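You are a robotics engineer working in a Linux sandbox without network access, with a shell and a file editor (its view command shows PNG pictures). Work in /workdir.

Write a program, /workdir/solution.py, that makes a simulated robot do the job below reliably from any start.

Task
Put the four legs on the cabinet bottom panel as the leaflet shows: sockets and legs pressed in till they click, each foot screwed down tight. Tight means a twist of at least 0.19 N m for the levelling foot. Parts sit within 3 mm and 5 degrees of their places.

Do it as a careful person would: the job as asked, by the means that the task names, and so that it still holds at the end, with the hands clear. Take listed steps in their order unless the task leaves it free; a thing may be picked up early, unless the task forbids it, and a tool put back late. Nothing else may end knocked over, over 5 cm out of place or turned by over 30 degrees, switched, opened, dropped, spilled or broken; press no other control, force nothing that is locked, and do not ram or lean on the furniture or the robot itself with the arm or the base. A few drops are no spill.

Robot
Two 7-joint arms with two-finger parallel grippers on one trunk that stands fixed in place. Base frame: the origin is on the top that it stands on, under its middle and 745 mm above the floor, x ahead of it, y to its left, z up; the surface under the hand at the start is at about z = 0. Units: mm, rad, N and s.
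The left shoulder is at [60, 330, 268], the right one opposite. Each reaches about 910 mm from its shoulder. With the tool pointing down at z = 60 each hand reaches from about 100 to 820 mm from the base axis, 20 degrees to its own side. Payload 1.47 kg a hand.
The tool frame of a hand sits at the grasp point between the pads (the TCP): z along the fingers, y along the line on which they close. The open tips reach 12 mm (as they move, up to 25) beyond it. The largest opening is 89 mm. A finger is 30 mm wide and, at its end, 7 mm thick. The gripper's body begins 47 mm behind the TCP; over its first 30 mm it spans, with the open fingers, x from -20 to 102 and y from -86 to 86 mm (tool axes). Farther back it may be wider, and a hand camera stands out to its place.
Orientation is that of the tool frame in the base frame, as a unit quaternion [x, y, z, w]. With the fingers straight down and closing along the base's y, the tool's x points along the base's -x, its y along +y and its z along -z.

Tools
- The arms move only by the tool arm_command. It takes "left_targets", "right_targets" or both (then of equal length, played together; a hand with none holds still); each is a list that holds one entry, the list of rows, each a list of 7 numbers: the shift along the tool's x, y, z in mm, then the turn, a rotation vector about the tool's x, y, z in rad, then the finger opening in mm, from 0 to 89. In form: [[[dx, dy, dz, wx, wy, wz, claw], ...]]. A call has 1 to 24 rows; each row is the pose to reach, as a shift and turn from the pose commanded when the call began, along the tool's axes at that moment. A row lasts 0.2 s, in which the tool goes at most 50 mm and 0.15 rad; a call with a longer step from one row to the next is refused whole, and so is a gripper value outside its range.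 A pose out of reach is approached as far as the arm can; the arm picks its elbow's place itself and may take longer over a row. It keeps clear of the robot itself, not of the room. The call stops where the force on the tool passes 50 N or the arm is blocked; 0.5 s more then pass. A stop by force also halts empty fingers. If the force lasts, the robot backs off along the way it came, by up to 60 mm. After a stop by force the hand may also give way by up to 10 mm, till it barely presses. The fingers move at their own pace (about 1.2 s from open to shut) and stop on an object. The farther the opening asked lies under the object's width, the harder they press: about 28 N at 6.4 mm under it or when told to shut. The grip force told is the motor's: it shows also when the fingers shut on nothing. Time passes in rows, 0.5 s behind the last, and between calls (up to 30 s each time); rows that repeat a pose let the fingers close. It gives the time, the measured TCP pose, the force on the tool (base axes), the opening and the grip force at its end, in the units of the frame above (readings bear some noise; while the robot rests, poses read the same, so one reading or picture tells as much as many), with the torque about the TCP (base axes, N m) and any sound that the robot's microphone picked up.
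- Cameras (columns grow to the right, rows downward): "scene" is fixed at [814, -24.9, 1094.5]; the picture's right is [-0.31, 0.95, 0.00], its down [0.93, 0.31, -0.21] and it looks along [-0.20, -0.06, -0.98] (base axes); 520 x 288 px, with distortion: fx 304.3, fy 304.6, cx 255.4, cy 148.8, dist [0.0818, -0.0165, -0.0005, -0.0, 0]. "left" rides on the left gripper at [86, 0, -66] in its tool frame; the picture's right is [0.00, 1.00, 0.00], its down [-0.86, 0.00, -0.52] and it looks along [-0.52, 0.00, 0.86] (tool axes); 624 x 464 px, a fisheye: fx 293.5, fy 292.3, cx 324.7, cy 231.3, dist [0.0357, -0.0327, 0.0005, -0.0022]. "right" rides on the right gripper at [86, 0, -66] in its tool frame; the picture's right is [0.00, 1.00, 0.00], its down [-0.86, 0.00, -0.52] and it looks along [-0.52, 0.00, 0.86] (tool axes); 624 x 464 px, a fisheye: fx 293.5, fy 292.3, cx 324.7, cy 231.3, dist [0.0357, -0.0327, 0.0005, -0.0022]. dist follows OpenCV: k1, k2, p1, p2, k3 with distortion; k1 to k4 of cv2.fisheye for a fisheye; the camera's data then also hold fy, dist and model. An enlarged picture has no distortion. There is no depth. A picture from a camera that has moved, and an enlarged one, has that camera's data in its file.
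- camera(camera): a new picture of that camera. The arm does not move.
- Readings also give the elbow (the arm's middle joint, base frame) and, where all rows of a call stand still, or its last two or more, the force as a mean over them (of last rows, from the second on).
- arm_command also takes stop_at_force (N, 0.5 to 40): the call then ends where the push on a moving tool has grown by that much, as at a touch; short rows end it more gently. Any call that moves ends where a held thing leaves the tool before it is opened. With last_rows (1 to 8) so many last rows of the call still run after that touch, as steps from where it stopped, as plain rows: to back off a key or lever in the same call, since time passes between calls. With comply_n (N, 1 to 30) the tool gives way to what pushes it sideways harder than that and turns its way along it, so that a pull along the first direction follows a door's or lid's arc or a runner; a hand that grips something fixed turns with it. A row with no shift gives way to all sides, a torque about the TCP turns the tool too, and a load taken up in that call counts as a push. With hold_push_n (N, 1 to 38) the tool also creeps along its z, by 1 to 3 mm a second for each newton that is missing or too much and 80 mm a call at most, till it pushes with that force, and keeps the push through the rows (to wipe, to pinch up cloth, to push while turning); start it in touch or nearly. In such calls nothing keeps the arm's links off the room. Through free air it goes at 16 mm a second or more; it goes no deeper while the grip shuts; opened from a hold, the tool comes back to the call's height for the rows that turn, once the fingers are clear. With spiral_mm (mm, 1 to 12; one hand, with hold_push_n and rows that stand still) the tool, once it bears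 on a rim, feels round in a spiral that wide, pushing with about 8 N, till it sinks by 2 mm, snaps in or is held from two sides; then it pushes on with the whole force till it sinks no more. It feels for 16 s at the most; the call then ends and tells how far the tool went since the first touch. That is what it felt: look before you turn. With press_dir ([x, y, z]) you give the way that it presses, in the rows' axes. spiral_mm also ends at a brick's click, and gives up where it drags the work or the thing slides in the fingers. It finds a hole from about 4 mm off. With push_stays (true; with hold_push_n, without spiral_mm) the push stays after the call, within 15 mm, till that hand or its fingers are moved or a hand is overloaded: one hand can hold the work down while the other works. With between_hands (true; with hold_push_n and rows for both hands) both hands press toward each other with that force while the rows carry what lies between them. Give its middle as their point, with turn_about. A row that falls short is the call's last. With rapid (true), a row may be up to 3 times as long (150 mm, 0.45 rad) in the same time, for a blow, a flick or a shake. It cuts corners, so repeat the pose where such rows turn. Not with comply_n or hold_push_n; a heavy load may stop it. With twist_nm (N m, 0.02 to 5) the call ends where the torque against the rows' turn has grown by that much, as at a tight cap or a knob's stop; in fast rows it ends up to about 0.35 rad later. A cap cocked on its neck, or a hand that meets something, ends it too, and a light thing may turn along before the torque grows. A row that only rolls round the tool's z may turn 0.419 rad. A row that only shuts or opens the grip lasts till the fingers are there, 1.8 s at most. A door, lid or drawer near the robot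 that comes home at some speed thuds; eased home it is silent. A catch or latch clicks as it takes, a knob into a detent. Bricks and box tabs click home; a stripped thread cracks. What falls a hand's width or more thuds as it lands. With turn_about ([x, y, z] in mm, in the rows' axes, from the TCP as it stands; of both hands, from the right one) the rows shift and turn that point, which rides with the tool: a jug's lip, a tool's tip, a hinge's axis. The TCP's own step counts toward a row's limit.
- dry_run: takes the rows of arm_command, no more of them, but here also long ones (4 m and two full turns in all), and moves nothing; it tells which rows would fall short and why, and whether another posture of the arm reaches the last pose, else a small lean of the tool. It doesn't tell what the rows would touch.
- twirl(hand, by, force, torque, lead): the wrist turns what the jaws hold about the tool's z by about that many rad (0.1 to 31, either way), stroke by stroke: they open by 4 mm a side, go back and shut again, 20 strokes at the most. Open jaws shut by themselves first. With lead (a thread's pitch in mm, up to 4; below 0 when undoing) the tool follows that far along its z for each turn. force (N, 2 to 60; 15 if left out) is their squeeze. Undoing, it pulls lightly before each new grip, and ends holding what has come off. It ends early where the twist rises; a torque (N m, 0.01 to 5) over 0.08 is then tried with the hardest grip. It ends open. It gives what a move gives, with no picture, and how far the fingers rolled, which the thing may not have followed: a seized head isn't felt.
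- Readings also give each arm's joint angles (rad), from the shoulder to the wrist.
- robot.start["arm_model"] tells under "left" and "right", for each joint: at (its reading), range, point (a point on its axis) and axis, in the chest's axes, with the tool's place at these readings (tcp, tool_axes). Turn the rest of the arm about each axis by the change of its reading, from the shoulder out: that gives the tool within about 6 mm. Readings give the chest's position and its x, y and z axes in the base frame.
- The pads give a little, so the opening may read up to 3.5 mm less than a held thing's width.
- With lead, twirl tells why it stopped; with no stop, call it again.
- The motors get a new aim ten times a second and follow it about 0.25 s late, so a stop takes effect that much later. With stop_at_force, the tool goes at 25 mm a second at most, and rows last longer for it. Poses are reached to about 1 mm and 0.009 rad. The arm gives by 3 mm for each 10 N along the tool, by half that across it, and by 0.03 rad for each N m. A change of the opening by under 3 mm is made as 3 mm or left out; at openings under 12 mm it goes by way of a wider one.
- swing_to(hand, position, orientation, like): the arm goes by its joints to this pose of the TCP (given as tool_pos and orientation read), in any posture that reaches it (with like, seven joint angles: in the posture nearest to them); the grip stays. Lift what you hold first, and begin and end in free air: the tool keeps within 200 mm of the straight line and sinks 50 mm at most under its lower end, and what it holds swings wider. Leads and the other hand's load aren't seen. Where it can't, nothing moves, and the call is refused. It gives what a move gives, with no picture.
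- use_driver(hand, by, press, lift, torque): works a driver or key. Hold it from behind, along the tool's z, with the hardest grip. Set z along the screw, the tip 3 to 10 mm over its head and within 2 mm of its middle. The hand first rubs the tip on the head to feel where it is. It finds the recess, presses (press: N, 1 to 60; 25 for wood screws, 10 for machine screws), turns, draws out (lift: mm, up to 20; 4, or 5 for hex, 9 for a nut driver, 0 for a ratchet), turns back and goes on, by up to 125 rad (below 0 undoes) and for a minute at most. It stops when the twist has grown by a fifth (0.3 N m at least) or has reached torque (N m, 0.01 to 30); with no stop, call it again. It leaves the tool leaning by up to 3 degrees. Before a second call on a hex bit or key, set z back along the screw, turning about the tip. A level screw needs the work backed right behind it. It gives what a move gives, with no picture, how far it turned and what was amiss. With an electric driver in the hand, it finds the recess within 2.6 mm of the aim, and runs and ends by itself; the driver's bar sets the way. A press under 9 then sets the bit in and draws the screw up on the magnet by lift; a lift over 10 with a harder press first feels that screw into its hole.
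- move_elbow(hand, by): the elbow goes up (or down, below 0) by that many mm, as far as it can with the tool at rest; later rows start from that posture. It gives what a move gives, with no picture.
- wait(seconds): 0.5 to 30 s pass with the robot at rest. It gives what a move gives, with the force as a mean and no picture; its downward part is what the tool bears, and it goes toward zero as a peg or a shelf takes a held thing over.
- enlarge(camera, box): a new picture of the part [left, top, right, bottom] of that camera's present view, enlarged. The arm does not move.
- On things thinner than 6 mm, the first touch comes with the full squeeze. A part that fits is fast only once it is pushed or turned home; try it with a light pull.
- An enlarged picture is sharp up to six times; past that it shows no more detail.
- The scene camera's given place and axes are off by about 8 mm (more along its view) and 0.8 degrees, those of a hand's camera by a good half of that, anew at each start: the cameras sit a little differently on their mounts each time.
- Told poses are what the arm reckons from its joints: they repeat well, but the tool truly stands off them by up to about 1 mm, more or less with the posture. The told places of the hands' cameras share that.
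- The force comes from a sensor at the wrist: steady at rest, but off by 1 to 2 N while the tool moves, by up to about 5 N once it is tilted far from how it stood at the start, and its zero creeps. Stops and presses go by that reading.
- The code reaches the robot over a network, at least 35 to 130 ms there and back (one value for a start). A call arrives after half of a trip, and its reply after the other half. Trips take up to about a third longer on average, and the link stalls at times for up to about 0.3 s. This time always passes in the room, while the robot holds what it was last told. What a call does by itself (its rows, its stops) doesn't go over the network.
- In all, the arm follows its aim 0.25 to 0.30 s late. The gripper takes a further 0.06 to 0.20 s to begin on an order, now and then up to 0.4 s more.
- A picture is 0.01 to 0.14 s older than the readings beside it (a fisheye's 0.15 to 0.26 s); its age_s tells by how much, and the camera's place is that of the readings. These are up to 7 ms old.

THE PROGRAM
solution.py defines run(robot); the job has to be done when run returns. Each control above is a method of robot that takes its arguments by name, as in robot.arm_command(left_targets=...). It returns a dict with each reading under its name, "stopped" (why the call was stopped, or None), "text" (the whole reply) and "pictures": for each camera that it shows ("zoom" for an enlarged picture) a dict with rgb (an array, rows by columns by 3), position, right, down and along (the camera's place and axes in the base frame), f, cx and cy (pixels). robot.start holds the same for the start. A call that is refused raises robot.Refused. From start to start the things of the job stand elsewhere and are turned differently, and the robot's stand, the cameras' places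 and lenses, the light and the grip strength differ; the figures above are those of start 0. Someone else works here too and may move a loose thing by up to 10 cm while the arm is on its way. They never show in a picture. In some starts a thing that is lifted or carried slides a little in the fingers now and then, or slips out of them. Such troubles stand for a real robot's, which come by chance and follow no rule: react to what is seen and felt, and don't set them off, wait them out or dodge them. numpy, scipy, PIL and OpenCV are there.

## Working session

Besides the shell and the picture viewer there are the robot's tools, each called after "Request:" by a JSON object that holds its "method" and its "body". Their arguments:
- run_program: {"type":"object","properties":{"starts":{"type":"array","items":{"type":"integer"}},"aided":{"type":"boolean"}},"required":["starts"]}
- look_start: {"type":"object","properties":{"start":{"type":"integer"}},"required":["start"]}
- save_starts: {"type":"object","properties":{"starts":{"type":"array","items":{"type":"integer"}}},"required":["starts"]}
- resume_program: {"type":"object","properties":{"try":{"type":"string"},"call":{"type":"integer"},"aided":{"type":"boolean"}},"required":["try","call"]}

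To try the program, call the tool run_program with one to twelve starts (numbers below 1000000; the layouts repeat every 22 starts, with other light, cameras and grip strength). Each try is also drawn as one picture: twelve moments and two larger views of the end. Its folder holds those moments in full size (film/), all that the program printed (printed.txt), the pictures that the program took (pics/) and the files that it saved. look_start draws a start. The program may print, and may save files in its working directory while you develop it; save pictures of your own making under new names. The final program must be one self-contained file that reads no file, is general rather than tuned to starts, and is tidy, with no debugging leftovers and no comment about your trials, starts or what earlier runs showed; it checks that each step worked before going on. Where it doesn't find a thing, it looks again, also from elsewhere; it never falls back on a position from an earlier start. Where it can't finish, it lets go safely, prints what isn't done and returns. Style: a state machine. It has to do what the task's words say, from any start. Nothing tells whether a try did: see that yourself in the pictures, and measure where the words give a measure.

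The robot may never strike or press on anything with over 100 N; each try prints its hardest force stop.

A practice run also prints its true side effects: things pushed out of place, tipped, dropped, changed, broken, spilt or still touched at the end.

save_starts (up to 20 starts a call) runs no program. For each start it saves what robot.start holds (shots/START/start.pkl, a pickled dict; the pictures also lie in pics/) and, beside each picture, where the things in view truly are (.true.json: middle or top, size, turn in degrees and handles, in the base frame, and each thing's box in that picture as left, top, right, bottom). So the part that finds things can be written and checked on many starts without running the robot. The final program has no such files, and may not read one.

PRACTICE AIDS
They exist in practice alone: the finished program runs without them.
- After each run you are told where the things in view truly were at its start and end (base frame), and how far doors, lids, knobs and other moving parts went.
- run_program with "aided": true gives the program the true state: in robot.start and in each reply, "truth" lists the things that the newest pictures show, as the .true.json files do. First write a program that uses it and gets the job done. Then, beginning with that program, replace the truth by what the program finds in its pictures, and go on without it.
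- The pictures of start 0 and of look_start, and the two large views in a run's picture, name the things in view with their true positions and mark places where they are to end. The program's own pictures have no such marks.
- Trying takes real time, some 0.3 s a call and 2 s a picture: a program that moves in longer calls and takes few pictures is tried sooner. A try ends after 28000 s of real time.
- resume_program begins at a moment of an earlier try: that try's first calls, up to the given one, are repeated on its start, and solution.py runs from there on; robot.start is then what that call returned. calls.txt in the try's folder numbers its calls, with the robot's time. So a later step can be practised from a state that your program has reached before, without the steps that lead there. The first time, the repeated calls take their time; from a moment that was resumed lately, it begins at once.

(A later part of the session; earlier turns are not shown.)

```bash
cd /workdir; ls; wc -l src/*; cat dev/build.sh; cat src/10_head.py src/20_shapes.py
```

```text
dev
pics
runs
shots
solution.py
src
start0
   56 src/10_head.py
  116 src/20_shapes.py
  320 src/30_vision.py
  191 src/40_arm.py
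  159 src/45_parts.py
  506 src/50_job.py
 1348 total
#!/bin/bash
cd /workdir
if [ "$1" = final ]; then cat src/*.py > solution.py; else cat src/*.py dev/dbg.py $1 > solution.py; fi
python3 -c "import ast;ast.parse(open('solution.py').read())" && python3 -m pyflakes solution.py 2>/dev/null | head
"""Fits four sockets, four legs and four levelling feet to a cabinet's bottom panel.

Lengths are in mm, angles in rad and forces in N. A pose of a thing is the array
[x, y, z, yaw, pitch, roll] of the middle of its top face in the base frame.
"""
import re
from collections import Counter
from dataclasses import dataclass
from enum import Enum, auto
from itertools import product

import cv2
import numpy as np
from scipy import ndimage
from scipy.optimize import least_squares
from scipy.spatial.transform import Rotation

X, Y, Z, YAW, PITCH, ROLL = range(6)
ASIDE, UP = np.array([0.0, 1.0, 0.0]), np.array([0.0, 0.0, 1.0])
TOOL_DOWN = np.diag([-1.0, 1.0, -1.0])


def turn(axis, angle):
    return Rotation.from_rotvec(np.asarray(axis, float) * angle).as_matrix()


def wrap(angle, period=2 * np.pi):
    return (angle + period / 2) % period - period / 2


def pose_at(x, y, z, yaw=0.0):
    return np.array([x, y, z, yaw, 0.0, 0.0])


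def axes_of(pose):
    return Rotation.from_euler("ZYX", pose[3:]).as_matrix()


def pose_of(top, axes):
    return np.r_[top, Rotation.from_matrix(axes).as_euler("ZYX")]


def tilt_of(direction):
    return float(np.arccos(np.clip(direction[Z], -1.0, 1.0)))


def spot_on(pose, x, y, z):
    """The upright pose at (x, y) in the axes of a board and at height z."""
    spot = pose[:3] + axes_of(pose) @ [x, y, 0.0]
    return pose_at(spot[X], spot[Y], z, pose[YAW])


def apart(a, b):
    return float(np.hypot(a[X] - b[X], a[Y] - b[Y]))


# ---------------------------------------------------------------- shapes

BRIGHTER, DARKER, EITHER = 1, -1, 0   # how the picture changes outward across an edge
NEAR, FAR, ALL = 1, -1, 0             # on which side of a thing an edge shows


def edge_rows(points, outward, tangent, change, side=ALL, weight=1.0):
    """One row for each point of an edge: place, outward, tangent, change, side, weight."""
    count = len(points)
    return np.c_[points, np.broadcast_to(outward, (count, 3)), np.broadcast_to(tangent, (count, 3)),
                 np.tile([change, side, weight], (count, 1))]


def ring(radius, z, change, side=ALL, weight=1.0, x=0.0, y=0.0, count=48):
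    angles = np.arange(count) * 2 * np.pi / count
    outward = np.c_[np.cos(angles), np.sin(angles), np.zeros(count)]
    return edge_rows(radius * outward + [x, y, z], outward, np.cross(UP, outward), change, side, weight)


def border(half_x, half_y, z, change, side=ALL, corner=0.0, count=16):
    """The outline of a rectangle with rounded corners."""
    points, outward = [], []
    half = np.array([half_x, half_y, 0.0])
    for quarter in range(4):
        normal = turn(UP, quarter * np.pi / 2)[:, 0]
        along = np.cross(UP, normal)
        straight = abs(along @ half) - corner
        for share in np.linspace(-0.94, 0.94, count):
            points.append(normal * half + along * share * straight)
            outward.append(normal)
        for angle in np.linspace(0.2, 1.37, 5 if corner else 0):
            slant = np.cos(angle) * normal + np.sin(angle) * along
            points.append((normal + along) * (half - corner) + corner * slant)
            outward.append(slant)
    return edge_rows(np.array(points) + z * UP, outward, np.cross(UP, outward), change, side)


@dataclass
class Shape:
    """The edges of a thing, and the round bodies (radius, low z, high z) that can hide them."""
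    parts: list
    bodies: tuple = ()
    flank: int = None
    channel: str = "light"

    @property
    def points(self):
        return np.vstack(self.parts)[:, :3]

    def edges(self, eye):
        """The rows of the edges that an eye at this place in the shape's axes sees."""
        rows = np.vstack(self.parts + self.flanks(eye))
        points, sight = rows[:, :3], eye - rows[:, :3]
        seen = np.sign(np.sum(rows[:, 3:6] * sight, 1)) * rows[:, 10] >= 0
        rise = np.where(np.abs(sight[:, 2]) < 1e-6, 1e-6, sight[:, 2])
        nearest = -np.sum(points[:, :2] * sight[:, :2], 1) / np.sum(sight[:, :2] ** 2 + 1e-9, 1)
        for radius, low, high in self.bodies:
            enter, leave = np.sort([(low - points[:, 2]) / rise, (high - points[:, 2]) / rise], 0)
            enter = np.maximum(enter, 0.0)
            passing = points[:, :2] + sight[:, :2] * np.clip(nearest, enter, leave)[:, None]
            seen &= (leave <= enter) | (np.linalg.norm(passing, axis=1) > radius - 0.3)
        return rows[seen]

    def flanks(self, eye):
        """The lines along which the round bodies stand out from their background."""
        lines = []
        for radius, low, high in self.bodies if self.flank is not None else ():
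            distance = np.hypot(eye[0], eye[1])
            if distance < 2 * radius or high - low < 8:
                continue
            heights = np.arange(low + 2, high, 3.0)
            for sign in (1, -1):
                angle = np.arctan2(eye[1], eye[0]) + sign * np.arccos(radius / distance)
                outward = np.array([np.cos(angle), np.sin(angle), 0.0])
                lines.append(edge_rows(radius * outward + np.outer(heights, UP), outward, UP, self.flank))
        return lines


PANEL_TOP, PANEL_HALF = 18.0, (132.0, 230.0)
HOLDER_TOP, HOLDER_HALF = 22.0, (135.0, 90.0)
CORNER_X, CORNER_Y, PIN_Y, HOLE_RADIUS = 80.0, 170.0, 16.0, 4.8
SLOT_Y = 46.0

PANEL = Shape([border(*PANEL_HALF, 0, DARKER, count=30)])
HOLDER = Shape([border(*HOLDER_HALF, 0, DARKER, FAR), border(*HOLDER_HALF, -HOLDER_TOP, DARKER, NEAR)],
               channel="wood")
BARE_PANEL = Shape([border(*PANEL_HALF, 0, DARKER, FAR, count=30)]
                   + [ring(HOLE_RADIUS, 0, BRIGHTER, x=x, y=y + pin, count=16) for x in (-CORNER_X, CORNER_X)
                      for y in (-CORNER_Y, CORNER_Y) for pin in (-PIN_Y, PIN_Y)])
HOLE_PAIR = Shape([ring(HOLE_RADIUS, 0, BRIGHTER, y=y, count=24) for y in (-PIN_Y, PIN_Y)])
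SOCKET = Shape([ring(17.35, 0, BRIGHTER, weight=0.7), ring(16.25, -1.2, BRIGHTER, FAR, 0.7),
                ring(20.5, 0, DARKER, NEAR), ring(21.3, -0.7, EITHER, FAR, 0.5),
                border(26, 28.9, -23, BRIGHTER, FAR, 13, 10), border(25.6, 29.3, -28, BRIGHTER, NEAR, 13, 10)],
               bodies=((21.5, -23, -2),))
FLANGE = Shape([border(25.6, 29.3, -28, BRIGHTER, NEAR, 13, 10)])
LEG = Shape([ring(17.4, 0, EITHER, weight=1.5), ring(13.2, 0, BRIGHTER, weight=0.6),
             ring(12.2, -1.15, BRIGHTER, FAR, 0.6), ring(20.25, -85, BRIGHTER, NEAR, 0.7)],
            bodies=((17.4, -82, -2), (20.25, -85, -82)), flank=BRIGHTER)
FOOT = Shape([ring(22.15, 0, BRIGHTER, FAR), ring(20.9, -0.6, DARKER, FAR), ring(26.6, 0.35, DARKER, NEAR, 0.7),
              ring(26.95, -0.15, EITHER, FAR, 0.7), ring(27.65, -13.4, EITHER, NEAR, 0.5)],
             bodies=((26.0, -14, -2),))

# The same parts as they look from any side, for one that has fallen.
LOOSE_SOCKET = Shape([ring(21.3, -0.5, EITHER, count=32), ring(16.8, 0, BRIGHTER, count=32)]
                     + [border(26, 29, z, EITHER, ALL, 13, 5) for z in (-23, -28)]
                     + [ring(4.5, -39, EITHER, weight=0.5, y=y, count=8) for y in (-PIN_Y, PIN_Y)],
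                     bodies=((21.5, -23, -0.5), (25.5, -28, -23)), flank=EITHER)
LOOSE_LEG = Shape([ring(17.4, 0, EITHER, count=32), ring(12.7, 0, BRIGHTER, count=24),
                   ring(20.25, -82, EITHER, count=32), ring(20.25, -85, EITHER, count=32),
                   ring(15.7, -105, EITHER, count=32)],
                  bodies=((17.4, -82, 0), (20.25, -85, -82), (16.0, -105, -85)), flank=EITHER)
LOOSE_FOOT = Shape([ring(27.3, -0.3, EITHER), ring(21.5, 0, EITHER, weight=0.5, count=24), ring(27.6, -13.6, EITHER),
                    ring(11.5, -42.5, EITHER, count=24)],
                   bodies=((27.3, -13.6, -0.3), (11.8, -42.5, -18)), flank=EITHER)
```

```bash
cd /workdir; cat src/30_vision.py
```

```text
# ---------------------------------------------------------------- seeing

CAMERA_IN_TOOL = np.array([86.0, 0.0, -66.0])
CAMERA_AXES_IN_TOOL = np.array([[0.0, 1.0, 0.0], [-0.8562, 0.0, -0.5167], [-0.5167, 0.0, 0.8562]])


class View:
    """A picture of a hand camera. mount is that camera's shift and turn off its told place."""

    def __init__(self, picture, mount, gap):
        u, _, vt = np.linalg.svd(np.array([picture["right"], picture["down"], picture["along"]], float))
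        self.told_axes, self.told_origin = u @ vt, np.array(picture["position"], float)
        self.focal = np.array([picture["f"], picture["fy"]])
        self.centre = np.array([picture["cx"], picture["cy"]])
        self.dist = np.array(picture["dist"], float)
        self.gap = gap
        self.set_mount(mount)
        self.rgb = np.asarray(picture["rgb"], np.float32)
        soft = cv2.GaussianBlur(self.rgb, (0, 0), 0.7)
        soft /= np.percentile(soft, 90)
        self.channels = {"light": soft.mean(2), "wood": soft[..., 0] - soft[..., 2],
                         "glow": cv2.GaussianBlur(soft.mean(2), (0, 0), 1.5) + 0.12,
                         "unknown": np.ones(soft.shape[:2], np.float32)}

    def set_mount(self, mount):
        self.origin = self.told_origin + mount[:3] @ self.told_axes
        self.axes = Rotation.from_rotvec(mount[3:]).as_matrix().T @ self.told_axes

    def project(self, points):
        ahead = (points - self.origin) @ self.axes.T
        off_axis = np.hypot(ahead[..., 0], ahead[..., 1]) + 1e-9
        angle = np.arctan2(off_axis, ahead[..., 2])
        bent = angle * np.polyval([*self.dist[::-1], 1.0], angle ** 2)
        return self.centre + self.focal * ahead[..., :2] * (bent / off_axis)[..., None]

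    def in_tool(self, point):
        """A point in the tool's frame, reckoned from the camera alone, which repeats best."""
        return CAMERA_IN_TOOL + (point - self.told_origin) @ self.told_axes.T @ CAMERA_AXES_IN_TOOL

    def shows(self, points):
        """Which points lie in the picture, and neither behind a finger nor behind the gripper's body."""
        pixels = self.project(points)
        inside = (np.linalg.norm(pixels - self.centre, axis=-1) < 295) & (pixels[..., 1] > 4) & (pixels[..., 1] < 410)
        eye = self.in_tool(self.origin)
        sight = self.in_tool(points) - eye + 1e-9
        for side in (1, -1):
            box = np.array([[-17, side * (self.gap / 2 - 0.5), -47], [17, side * (self.gap / 2 + 30), 26]])
            cuts = np.sort([(box[0] - eye) / sight, (box[1] - eye) / sight], 0)
            inside &= cuts[0].max(-1) > np.minimum(cuts[1].min(-1), 1.0)
        return inside

    def blank(self, shape, pose):
        """Leaves a known part, or the rim of a known board, out of all matching."""
        corners = np.round(self.project(pose[:3] + shape.points @ axes_of(pose).T)).astype(np.int32)
        if shape.bodies:
            lines = [cv2.convexHull(corners)]
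            cv2.fillPoly(self.channels["unknown"], lines, 0)
        else:
            lines = np.split(corners, len(shape.parts))
        cv2.polylines(self.channels["unknown"], lines, True, 0, 4)

    def sample(self, channel, pixels, order=1):
        return ndimage.map_coordinates(self.channels[channel], [pixels[..., 1], pixels[..., 0]],
                                       order=order, mode="nearest")

    def outline(self, shape, pose):
        """The shape's edges in view: their rows, places in the base frame and normals in the picture."""
        axes = axes_of(pose)
        rows = shape.edges(axes.T @ (self.origin - pose[:3]))
        points = pose[:3] + rows[:, :3] @ axes.T
        shown = self.shows(points)
        rows, points = rows[shown], points[shown]
        pixels = self.project(points)
        along = self.project(points + 0.1 * rows[:, 6:9] @ axes.T) - pixels
        across = self.project(points + 0.1 * rows[:, 3:6] @ axes.T) - pixels
        normals = along[:, ::-1] * [1, -1] / (np.linalg.norm(along, axis=1)[:, None] + 1e-12)
        normals *= np.where(np.sum(normals * across, 1) < 0, -1, 1)[:, None]
        return rows, points, normals, shown.mean()


FAINT_EDGE = 0.012   # the least change a pixel that counts as an edge


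@dataclass
class Match:
    pose: np.ndarray
    share: float   # of the outline that lies on edges of the picture
    extent: float = 0.0   # how many of its points are in view

    @property
    def evidence(self):
        return (self.share - 0.3) * self.extent


def search(view, shape, pose, span, step=1.0, rises=(0.0,)):
    """The shift of a pose, within span and by one of the rises, at which the outline shows most clearly."""
    rows, points, normals, _ = view.outline(shape, pose)
    if len(rows) < 12:
        return pose
    steps = np.arange(-span, span + 0.1, step)
    shifts = np.array([[dx, dy, dz] for dx in steps for dy in steps for dz in rises])
    pixels = view.project(points + shifts[:, None])
    slope = view.sample(shape.channel, pixels + normals) - view.sample(shape.channel, pixels - normals)
    slope = np.where(rows[:, 9] == EITHER, np.abs(slope), slope * rows[:, 9]) / view.sample("glow", pixels)
    score = (slope / (np.abs(slope) + 0.1)) @ rows[:, 11]
    return pose + np.r_[shifts[score.argmax()], 0, 0, 0]


def nearest_edges(view, channel, pixels, normals, change, reach):
    """How far along each normal the picture's nearest clear edge lies, and how strong it is."""
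    offsets = np.arange(-reach - 1.0, reach + 1.01, 0.25)
    profile = view.sample(channel, pixels[:, None] + normals[:, None] * offsets[:, None], order=3)
    slope = np.gradient(profile, 0.25, axis=1) / view.sample("glow", pixels)[:, None]
    slope = np.where(change[:, None] == EITHER, np.abs(slope), slope * change[:, None])
    left, middle, right = slope[:, :-2], slope[:, 1:-1], slope[:, 2:]
    peaks = np.where((middle >= left) & (middle > right) & (middle > 0), middle, 0.0)
    best = (np.sqrt(peaks) * np.exp(-0.5 * (offsets[1:-1] / (0.7 * reach)) ** 2)).argmax(1)
    pick = np.arange(len(best)), best
    bend = np.minimum(left[pick] - 2 * middle[pick] + right[pick], -1e-9)
    return offsets[1:-1][best] + np.clip(0.125 * (left[pick] - right[pick]) / bend, -0.2, 0.2), peaks[pick]


class Trace:
    """The picture's edges that lie nearest to a shape's outline."""

    def __init__(self, view, shape, pose, reach):
        rows, points, self.normals, in_view = view.outline(shape, pose)
        self.view, self.points, self.weights = view, rows[:, :3], rows[:, 11]
        self.usable = len(rows) >= 12 and in_view > 0.3
        if self.usable:
            pixels = view.project(points)
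            offsets, self.strength = nearest_edges(view, shape.channel, pixels, self.normals, rows[:, 9], reach)
            self.found = pixels + self.normals * offsets[:, None]
            self.strength *= view.sample("unknown", self.found)
            self.trust = self.weights * np.clip(self.strength / (3 * FAINT_EDGE) - 0.2, 0, 1)

    def misses(self, pose):
        pixels = self.view.project(pose[:3] + self.points @ axes_of(pose).T)
        return np.sum((pixels - self.found) * self.normals, 1)

    def share(self, pose):
        on_edge = (np.abs(self.misses(pose)) < 0.8) & (self.strength > FAINT_EDGE)
        return float(on_edge @ self.weights / self.weights.sum())


def fit(views, shape, pose, free=(X, Y), reaches=(2.5, 1.5, 1.5)):
    """Moves the free parts of a pose till the shape's outline lies on the edges of the pictures."""
    units = np.diag([1, 1, 1, 0.02, 0.02, 0.02])[list(free)]

    def misses_at(guess):
        return np.concatenate([trace.misses(guess) for trace in traces])

    for reach in reaches:
        traces = [trace for trace in (Trace(view, shape, pose, reach) for view in views) if trace.usable]
        if not traces:
            return Match(pose, 0.0)
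        trust = np.concatenate([trace.trust for trace in traces])
        slopes = (np.array([misses_at(pose + 0.01 * unit) for unit in units]) - misses_at(pose)) / 0.01
        for _ in range(6):
            misses = misses_at(pose)
            weighted = slopes * trust / (1 + (misses / (0.3 * reach)) ** 2)
            pose = pose - np.linalg.solve(weighted @ slopes.T + 0.05 * np.eye(len(units)), weighted @ misses) @ units
    return Match(pose, np.mean([trace.share(pose) for trace in traces]), sum(trace.weights.sum() for trace in traces))


def fit_turned(view, shape, pose, free, reaches=(2.5, 1.5, 1.5)):
    """A fit that also tries other yaws, where the yaw is free and the given one matches badly."""
    best = first = fit([view], shape, pose, free, reaches)
    if YAW in free and first.share < 0.75:
        for yaw in np.radians(np.arange(-84, 90, 12)):
            turned = fit([view], shape, first.pose + yaw * np.eye(6)[YAW], free, reaches)
            best = turned if turned.share > max(best.share, first.share + 0.08) else best
    return best


def locate(view, shape, pose, span, free=(X, Y), rises=(0.0,)):
    return fit_turned(view, shape, search(view, shape, pose, span, rises=rises), free)


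def refit_held(view, shape, pose, free):
    """Where a held thing is now: it may have slid along the pads, or tipped between them."""
    free, reaches = (*free, Z), (3, 2, 1.5, 1.5)
    best = fit_turned(view, shape, pose, (*free, PITCH), reaches)
    if best.share < 0.62:
        for pitch in np.radians([0, -5, 5, -10, 10, -16, 16, -22, 22]):
            tipped = pose + pitch * np.eye(6)[PITCH]
            start = search(view, shape, tipped, 8, 2.0, np.arange(-12.0, 5.0, 2.0))
            best = max(best, fit([view], shape, start, (*free, PITCH), reaches), key=lambda match: match.share)
    if abs(best.pose[PITCH] - pose[PITCH]) < 0.02:
        return fit([view], shape, np.r_[best.pose[:PITCH], pose[PITCH:]], free)
    return best


TABLE_X, TABLE_Y, MAP_STEP = (170.0, 830.0), (-800.0, 700.0), 3.0


def table_grid(z):
    xs, ys = np.meshgrid(np.arange(*TABLE_X, MAP_STEP), np.arange(*TABLE_Y, MAP_STEP), indexing="ij")
    return np.stack([xs, ys, np.full(xs.shape, z)], -1)


def fit_board(view, shape, rough):
    near = search(view, shape, rough, 21, 1.5, (-12, -8, -4, 0, 4, 8, 12))
    return fit([view], shape, near, (X, Y, Z, YAW), (6, 4, 2.5, 2))


def find_boards(view, shape, half, top):
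    """The places, best first, where a rectangular board stands out from the table."""
    ground = table_grid(top)
    shown = view.shows(ground).astype(np.float32)
    plan = view.sample(shape.channel, view.project(ground)).astype(np.float32) * shown
    reach = np.ceil((np.hypot(*half) + 20) / MAP_STEP)
    grid = np.stack(np.meshgrid(*[np.arange(-reach, reach + 1) * MAP_STEP] * 2, indexing="ij"), -1)
    best, best_yaw = np.full(plan.shape, -np.inf), np.zeros(plan.shape)
    for yaw in np.radians(np.arange(-45, 46, 3)):
        beyond = (np.abs(grid @ turn(UP, yaw)[:2, :2]) - half).max(-1)
        means = []
        for band in ((beyond > -15) & (beyond < 0), (beyond > 0) & (beyond < 15)):
            kernel = (band / band.sum()).astype(np.float32)
            cover = cv2.filter2D(shown, -1, kernel, borderType=cv2.BORDER_CONSTANT)
            means.append(cv2.filter2D(plan, -1, kernel, borderType=cv2.BORDER_CONSTANT) / (cover + 1e-3))
        score = np.where(cover > 0.6, (means[0] - means[1]) * np.sqrt(np.abs(cover)), -np.inf)
        best_yaw[score > best] = yaw
        best = np.maximum(best, score)
    matches = []
    for _ in range(3):
        peak = np.unravel_index(best.argmax(), best.shape)
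        if best[peak] < 0.03:
            break
        matches.append(fit_board(view, shape, pose_at(*ground[peak], best_yaw[peak])))
        best[np.linalg.norm(ground - ground[peak], axis=-1) < 120] = -np.inf
    return sorted(matches, key=lambda match: -match.share)


def calibrate(views, rough):
    """The camera's mount and the panel's pose that explain the bare panel in all views, or None."""
    traces = []
    for view in views:
        match = fit([view], BARE_PANEL, fit_board(view, BARE_PANEL, rough).pose, range(6))
        if match.share > 0.75:
            traces.append(Trace(view, BARE_PANEL, match.pose, 1.5))
    if len(traces) < 4:
        return None
    usual = np.array([4, 4, 6, 0.008, 0.008, 0.008])

    def misses(guess):
        panel = pose_at(*guess[6:8], PANEL_TOP, guess[8])
        for trace in traces:
            trace.view.set_mount(guess[:6])
        return np.concatenate([guess[:6] / usual] + [trace.misses(panel) * np.sqrt(trace.trust) for trace in traces])

    result = least_squares(misses, np.r_[np.zeros(6), rough[[X, Y, YAW]]], x_scale=np.r_[usual, 4, 4, 0.01],
                           loss="soft_l1", f_scale=0.3)
    if np.percentile(np.abs(misses(result.x)), 75) > 0.8:
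        return None
    return result.x[:6], pose_at(*result.x[6:8], PANEL_TOP, result.x[8])


DIRECTIONS, MOST_SHIFT = 12, 60     # of edges that are told apart, and of an outline in pixels
LEAFLET_X, BRINK_X = 340.0, 695.0   # the open table lies between the leaflet and its far edge


def edge_windows(view):
    """For each direction and pixel, how clear the edges round it are."""
    down, right = np.gradient(view.channels["light"]) / view.channels["glow"] * view.channels["unknown"]
    maps = []
    for angle in np.arange(DIRECTIONS) * np.pi / DIRECTIONS:
        across, along = np.cos(angle) * right + np.sin(angle) * down, np.cos(angle) * down - np.sin(angle) * right
        slope = np.maximum(np.abs(across) - 1.5 * np.abs(along), 0).astype(np.float32)
        clear = cv2.GaussianBlur(cv2.dilate(slope / (slope + 0.03), np.ones((3, 3))), (0, 0), 1.0)
        maps.append(np.pad(clear, MOST_SHIFT) - 0.25)
    return np.lib.stride_tricks.sliding_window_view(np.array(maps), (2 * MOST_SHIFT + 1,) * 2, (1, 2))[..., ::2, ::2]


def attitudes(spins, step):
    """Axes spread evenly over all the ways that a part can lie."""
    for tilt in np.linspace(0, np.pi, 2 * round(np.pi / 2 / step) + 1):
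        for heading in np.linspace(0, 2 * np.pi, max(1, int(2 * np.pi * np.sin(tilt) / step)), endpoint=False):
            for spin in 0.1 + np.arange(spins) * np.pi / spins:
                yield Rotation.from_euler("ZXZ", [heading, tilt, spin]).as_matrix()


def middle_of(shape, pose):
    return pose[:3] + axes_of(pose)[:, Z] * shape.points[:, Z].min() / 2


def guess_loose(views, shape, spins, spots, span):
    """The rough poses, best first, in which a part might lie within span of one of the spots."""
    windows = [edge_windows(view) for view in views]
    steps = np.arange(-span, span + 1, 2.5)
    shifts = np.stack(np.meshgrid(steps, steps, np.arange(0.0, 31.0, 6.0)), -1).reshape(-1, 3)
    half_length = -shape.points[:, Z].min() / 2
    guesses = []
    for spot in spots:
        middle = np.r_[spot[:2], half_length]
        moves = [view.project(middle + shifts) - view.project(middle) for view in views]
        moves = np.clip(np.round((np.array(moves) + MOST_SHIFT) / 2), 0, MOST_SHIFT).astype(int)
        for axes in attitudes(spins, min(0.3, 10 / half_length)):
            pose = pose_of(np.r_[spot[:2] + half_length * axes[:2, Z], -(shape.points @ axes[Z]).min()], axes)
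            score = np.zeros(len(shifts))
            for view, window, move in zip(views, windows, moves):
                rows, points, normals, _ = view.outline(shape, pose)
                u, v = np.round(view.project(points)).astype(int).T
                direction = np.round(np.arctan2(normals[:, 1], normals[:, 0]) * DIRECTIONS / np.pi).astype(int)
                score += np.tensordot(rows[:, 11], window[direction % DIRECTIONS, v, u], 1)[move[:, 1], move[:, 0]]
            guesses.append((score.max(), pose + np.r_[shifts[score.argmax()], 0, 0, 0]))
    chosen = []
    for _, pose in sorted(guesses, key=lambda guess: -guess[0]):
        if len(chosen) < 14 + 2 * len(spots) and sum(apart(pose, other) < 30 for other in chosen) < 10:
            chosen.append(pose)
    return chosen


def fit_loose(views, shape, guesses):
    """The matches, best first, to which rough poses of a fallen part lead."""
    matches = [fit(views, shape, pose, range(6), (4, 3, 2, 1.5)) for pose in guesses]
    return sorted((match for match in matches if LEAFLET_X < middle_of(shape, match.pose)[X] < BRINK_X),
                  key=lambda match: -match.evidence)
```

```bash
cd /workdir; cat src/40_arm.py src/45_parts.py
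```

```text
# ---------------------------------------------------------------- moving

MOST_ROWS = 22
FINGER_REACH = 24.0   # of half open fingers beyond the TCP
PALM, WRIST = 47.0, 247.0   # behind the TCP
HOVER_Z = 255.0       # at which the hand can turn any way with a part in it
REACH = 620.0         # of the wrist from the shoulder, with the elbow still well over the leaflet
SHOULDER_X, SHOULDER_Y = 60.0, 330.0


class Setback(Exception):
    """A step didn't go as it should."""


def facing(yaw=0.0):
    """The tool's axes with the fingers down and the camera on the side away from the robot."""
    return turn(UP, np.pi + yaw) @ TOOL_DOWN


def yaw_of(axes):
    return float(np.arctan2(axes[X, Y], -axes[Y, Y]))


class Arm:
    """One arm with its gripper and camera. It keeps its own idea of where the boards lie."""

    def __init__(self, robot, name):
        self.robot, self.name = robot, name
        self.side = 1 if name == "left" else -1
        self.shoulder = np.array([SHOULDER_X, self.side * SHOULDER_Y])
        self.mount = np.zeros(6)
        self.panel = self.holder = None
        self.jaw_middle = 0.0   # along the tool's y, as the camera sees it
        self.claw = 89.0
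        self.last_sound = None
        self.pressed = False
        self.note(robot.start)

    def note(self, reply):
        self.position = np.array(reply[f"{self.name}_tool_pos"], float)
        self.axes = Rotation.from_quat(reply[f"{self.name}_orientation"]).as_matrix()
        self.force = np.array(reply[f"{self.name}_force"], float)
        self.twist = reply[f"{self.name}_wrist_torque"][Z]
        self.gap = reply[f"{self.name}_finger_gap"]
        self.wrist = -self.side * reply[f"{self.name}_joint angles"][6]
        for sound in re.findall("snap|pop", str(reply.get("heard"))):
            self.last_sound = sound

    @property
    def holding(self):
        return self.claw == 0 and self.gap > 20

    @property
    def clicked(self):
        return self.last_sound == "snap"

    @property
    def popped(self):
        return self.last_sound == "pop"

    def look(self):
        return View(self.robot.camera(camera=self.name)["pictures"][self.name], self.mount, self.gap)

    def play(self, steps, **options):
        """Runs rows of shifts and turns, and tells whether a touch that was asked for ended them."""
        rows = [[*map(float, step), float(self.claw)] for step in steps]
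        try:
            reply = self.robot.arm_command(**{f"{self.name}_targets": [rows]}, **options)
        except self.robot.Refused as refusal:
            raise Setback(refusal) from refusal
        self.note(reply)
        stopped = reply["stopped"]
        if stopped and not re.search("as was asked|it sank", stopped):
            raise Setback(stopped)
        return bool(stopped)

    def stand(self, rows=2, **options):
        return self.play(np.zeros((rows, 6)), **options)

    def set_claw(self, opening):
        self.claw = opening
        self.stand()

    def push(self, force, rows=7, **options):
        self.pressed = not self.stand(rows, hold_push_n=force, **options)

    def turn_to(self, axes):
        return Rotation.from_matrix(self.axes.T @ axes).as_rotvec()

    def move(self, position, axes=None, step=40.0, rest=1, **options):
        shift = self.axes.T @ (position - self.position)
        twist = np.zeros(3) if axes is None else self.turn_to(axes)
        twist[np.abs(twist) < 0.0055] = 0.0
        count = int(np.clip(np.ceil(max(np.linalg.norm(shift) / step, np.linalg.norm(twist) / 0.12)), 1, MOST_ROWS))
        shares = np.minimum(np.arange(1, count + rest + 1) / count, 1.0)
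        return self.play(np.outer(shares, np.r_[shift, twist]), **options)

    def nudge(self, shift):
        """Makes a small shift along the tool's axes by a detour, as the arm ignores steps under 1 mm."""
        aim = np.r_[shift, 0.0, 0.0, 0.0]
        detour = aim + [0.0, -np.copysign(3.0, shift[Y]), 0.0, 0.0, 0.0, 0.0]
        self.play([detour, detour, aim, aim])

    def go(self, position, axes=None, within=3.0, step=40.0):
        """Moves in a straight line and corrects till the tool is there."""
        position = np.array(position[:3], float)
        axes = self.axes if axes is None else axes
        for _ in range(5):
            miss = np.abs(position - self.position)
            turned = np.abs(self.turn_to(axes)).max() < 0.006 + 0.005 * within
            if turned and miss[:2].max() <= within and miss[Z] <= within + 0.5:
                return
            if turned and miss.max() < 1.5:
                self.nudge(self.axes.T @ (position - self.position))
            else:
                self.move(position, axes, step)
        if np.linalg.norm(position - self.position) > within + 2:
            raise Setback(f"the {self.name} hand doesn't reach {position.round()}")

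    def at_height(self, z):
        return np.array([self.position[X], self.position[Y], z])

    def rise(self, z, step=40.0):
        """Goes straight up. A hard push leaves the commanded pose deep down, so one long row follows it."""
        if self.pressed:
            self.pressed = False
            self.move(self.position + 45 * UP, step=48, rest=0)
        if self.position[Z] < z - 3:
            self.move(self.at_height(z), step=step, rest=0)

    def travel(self, spot, z, axes, over):
        """Goes to height z above a spot, and crosses over at no less than the height over."""
        if apart(self.position, spot) > 15:
            self.rise(over)
            self.go([spot[X], spot[Y], max(z, over)], axes, within=12.0)
        self.go([spot[X], spot[Y], z], axes)

    def lower(self, z, force, step=4.0):
        """Goes straight down to z, and tells whether it touched something on the way."""
        return self.move(self.at_height(z), step=step, rest=0, stop_at_force=force)

    def roll(self, angle, step=0.4, **options):
        count = int(np.ceil(abs(angle) / step))
        self.play(np.outer(np.arange(1, count + 1) / count, [0, 0, 0, 0, 0, angle]), **options)

    def wind(self, wrist):
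        """Rolls the tool about its own axis till the wrist joint stands at this angle."""
        if abs(wrist - self.wrist) > 0.05:
            self.roll(wrist - self.wrist)

    def wrist_for(self, yaw):
        """The angle of the wrist joint, within its limits, that gives the upright tool this yaw."""
        wanted = self.axes.T @ facing(yaw)[:, X]
        return wrap(self.wrist + np.arctan2(wanted[Y], wanted[X]))

    def face(self, yaw=0.0):
        self.wind(self.wrist_for(yaw))

    def straighten(self):
        """Goes up out of the way, and sets the tool upright and facing ahead."""
        self.rise(HOVER_Z, step=25)
        self.go(self.position, facing(yaw_of(self.axes)), within=12.0)
        self.face()

    def within_reach(self, spot):
        """The place nearest to a spot over which the hand can stand high."""
        return self.shoulder + (spot[:2] - self.shoulder) * min(1.0, REACH / apart(spot, self.shoulder))

    def can_reach(self, position, axes):
        """Whether the arm can turn the upright tool to these axes, and then bring it to the position."""
        wrist = position - WRIST * axes[:, Z]
        if apart(wrist, self.shoulder) + max(0.0, 290 - wrist[Z]) / 2 > REACH + 10:
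            return False
        roll, twist = self.wrist_for(yaw_of(axes)) - self.wrist, self.turn_to(axes)
        shifts = np.outer([0, 0, 0, 1], self.axes.T @ (position - self.position))
        rows = np.c_[shifts, [UP * roll / 2, UP * roll, twist, twist], np.full(4, self.claw)]
        return "every row is in reach" in self.robot.dry_run(**{f"{self.name}_targets": [rows.tolist()]})["text"]

    def first_way(self, spot, ways):
        """Goes high over a spot, and tells the first of the ways (position, axes) that it can reach, or None."""
        self.straighten()
        self.go([*self.within_reach(spot), HOVER_Z], within=12.0)
        return next((way for way in ways if self.can_reach(*way)), None)

    def lean_in(self, position, axes):
        """Turns the tool high over a position, and comes straight down to it."""
        self.face(yaw_of(axes))
        self.go([*position[:2], HOVER_Z], axes, within=8.0)
        self.go(position, axes, within=1.0, step=25)


# ---------------------------------------------------------------- holding

@dataclass(frozen=True, eq=False)
class Kind:
    name: str
    shape: Shape
    length: float
    width: float        # between the fingers
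    slot_x: float       # where its two slots lie along a holder
    stored_top: float   # the height of its top in a holder
    fitted_top: float   # and on the panel
    grip_rise: float    # of the TCP over its top
    seat: Shape         # what takes it
    seat_top: float
    aim_z: float        # of the TCP, so that the camera sees the seat past it
    loose: Shape
    rests: tuple        # the tilts at which it comes to rest
    opening: float      # of the fingers round a fallen one
    grips: tuple        # for a fallen one: the height along it, and the least height that the fingers may reach
    free: tuple = (X, Y)   # what a picture tells of its pose


SOCKETS = Kind("socket", SOCKET, length=39.0, width=42.8, slot_x=95.0, stored_top=50.0, fitted_top=46.0,
               grip_rise=3.0, seat=HOLE_PAIR, seat_top=PANEL_TOP, aim_z=130.0, loose=LOOSE_SOCKET,
               rests=(0.0, 0.45, 1.8), opening=72.0, grips=((-10, -22), (-4, -22), (-25, -np.inf)), free=(X, Y, YAW))
LEGS = Kind("leg", LEG, length=105.0, width=34.7, slot_x=-95.0, stored_top=111.0, fitted_top=131.0,
            grip_rise=-11.0, seat=SOCKET, seat_top=46.0, aim_z=240.0, loose=LOOSE_LEG,
            rests=(0.0, 1.57), opening=55.0, grips=((-40, -81), (-20, -81), (-55, -np.inf)))
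FEET = Kind("foot", FOOT, length=42.5, width=55.3, slot_x=0.0, stored_top=48.5, fitted_top=150.25,
            grip_rise=0.5, seat=LEG, seat_top=131.0, aim_z=215.0, loose=LOOSE_FOOT,
            rests=(0.0, 1.07), opening=71.0, grips=((-7, -np.inf),))


@dataclass
class Hold:
    """Where a part's top lies in the tool's frame, its axes there, and how far off the camera sees it."""
    offset: np.ndarray
    axes: np.ndarray
    bias: np.ndarray
    askew: bool = False   # the part has to be gripped anew before it can be fitted

    @classmethod
    def of(cls, arm, pose, seen, askew=False):
        return cls(arm.axes.T @ (pose[:3] - arm.position), arm.axes.T @ axes_of(pose),
                   arm.axes.T @ (seen[:3] - pose[:3]), askew)

    def pose(self, arm):
        return pose_of(arm.position + arm.axes @ self.offset, arm.axes @ self.axes)

    def follow(self, arm, view, kind):
        """Takes the hold anew from a picture, and tells whether the part has slid in the fingers."""
        if not arm.holding:
            raise Setback("it has slipped out of the fingers")
        before = self.pose(arm) + np.r_[arm.axes @ self.bias, 0, 0, 0]
        match = refit_held(view, kind.shape, before, kind.free)
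        if match.share < 0.5:
            return False
        self.offset = arm.axes.T @ (match.pose[:3] - arm.position) - self.bias
        self.axes = arm.axes.T @ axes_of(match.pose)
        self.askew = tilt_of(-self.axes[:, Z]) > 0.1
        return apart(match.pose, before) > 0.7 or np.abs(match.pose - before)[YAW:].max() > 0.02

    def tool_for(self, pose):
        axes = axes_of(pose) @ self.axes.T
        return pose[:3] - axes @ self.offset, axes


def block(*spans):
    """Points that fill a box."""
    lines = [np.linspace(low, high, int(abs(high - low) / 16) + 2) for low, high in spans]
    return np.stack(np.meshgrid(*lines), -1).reshape(-1, 3)


def hand_points(opening):
    """Points that fill the fingers, the gripper's body, the camera and the wrist, in the tool's frame."""
    half = opening / 2
    finger = np.vstack([block((-15, 15), (half, half + 9), (0, FINGER_REACH)),
                        block((-15, 15), (half, half + 18), (-20, 0)),
                        block((-18, 18), (half, half + 40), (-PALM, -20))])
    return np.vstack([finger, finger * [1, -1, 1], block((-22, 22), (-86, 86), (-77, -PALM)),
                      block((22, 102), (-30, 30), (-120, -PALM)), block((-45, 45), (-45, 45), (-200, -77)),
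                      block((-70, 70), (-70, 70), (-300, -200))])


LEAFLET_SLOPE = 2.75   # it leans back toward the robot


class Terrain:
    """How high the things (shape, pose) stand at each place. The room beyond them is out of bounds."""

    def __init__(self, things):
        ground, ys = table_grid(0.0), [pose[Y] for shape, pose in things if shape is HOLDER]
        self.heights = np.clip((LEAFLET_X - ground[..., X]) * LEAFLET_SLOPE, 0.0, 300.0)
        self.heights[(ground[..., Y] < min(ys) - 150) | (ground[..., Y] > max(ys) + 150)] = 1000.0
        self.heights[ground[..., X] > BRINK_X + 110] = 1000.0
        for shape, pose in things:
            beyond = np.abs((ground - pose[:3]) @ axes_of(pose)) - np.abs(shape.points).max(0)
            self.heights = np.maximum(self.heights, pose[Z] * (beyond[..., :2].max(-1) < 3))

    def clears(self, points):
        cells = (points[:, :2] - [TABLE_X[0], TABLE_Y[0]]) / MAP_STEP
        return (points[:, Z] > ndimage.map_coordinates(self.heights, cells.T, order=0, mode="nearest") + 1).all()


MOST_LEAN = 1.05
APPROACH = 45.0   # along the fingers, to and from a part
YAWS, BENDS = np.radians(np.arange(-180, 180, 15)), np.radians(np.arange(-170, 180, 10))


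def best_first(ways):
    return [(position, axes) for _, position, axes in sorted(ways, key=lambda way: way[0])]


def grips_along(kind, along):
    """Where fingers that point this way can grip a part, in its own frame, and how far short of a full grip."""
    for (height, floor), short in product(kind.grips, (0, 5, 10, 15, 20)):
        tcp = height * UP - short * along
        lowest = tcp[Z] + min(FINGER_REACH * along[Z], -PALM * along[Z]) - 15 * abs(along[X])
        if lowest > floor and ((kind.loose.points - tcp) @ along).min() > 3 - PALM:
            yield tcp, short


def ways_to_pick(kind, pose, terrain):
    """The tool's poses, best first, in which it can take a fallen part and then turn it upright."""
    hand, ways = hand_points(kind.opening), []
    for bend in BENDS:
        bent = facing() @ turn(ASIDE, bend)
        grips = []
        for tcp, short in grips_along(kind, bent[:, Z]):
            stands = abs(bend) < MOST_LEAN and (tcp[Z] + hand @ bent[Z]).min() > 3 - kind.length
            grips.append((bend ** 2 + 0.02 * short + 2 * (not stands), tcp))
        for spin in YAWS:
            spun = axes_of(pose) @ turn(UP, spin)
            axes = spun @ bent
            lean = tilt_of(-axes[:, Z])
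            for cost, tcp in sorted(grips, key=lambda grip: grip[0]) if lean < MOST_LEAN else ():
                position = pose[:3] + spun @ tcp
                if all(terrain.clears(position + (hand - back * UP) @ axes.T) for back in (0, APPROACH)):
                    ways.append((cost + lean ** 2 + 0.03 * abs(yaw_of(axes)), position, axes))
                    break
    return best_first(ways)


def ways_to_set_down(kind, hold, spot, side, terrain):
    """The tool's poses, best first, in which a held part stands at a spot, or else lies with its top to one side."""
    bend = np.arctan2(hold.axes[X, Z], -hold.axes[Z, Z])
    hand, part, ways = hand_points(kind.opening), hold.offset + kind.loose.points @ hold.axes.T, []
    for rest, off, yaw in product(kind.rests, (0.0, 0.06, 0.12, 0.3, 0.5), YAWS):
        lean = bend - np.copysign(rest + off, bend)
        if abs(lean) > MOST_LEAN or (rest == 0 and off > 0.15):
            continue
        axes = facing(yaw) @ turn(ASIDE, lean)
        points, top = part @ axes.T, axes @ hold.axes[:, Z]
        position = np.r_[spot[:2] - points[:, :2].mean(0), PANEL_TOP - points[:, Z].min()]
        if terrain.clears(position + 3 * UP + hand @ axes.T):
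            ways.append((5 * (rest + off) - side * top[Y] + 0.01 * abs(yaw), position, axes))
    return best_first(ways)
```

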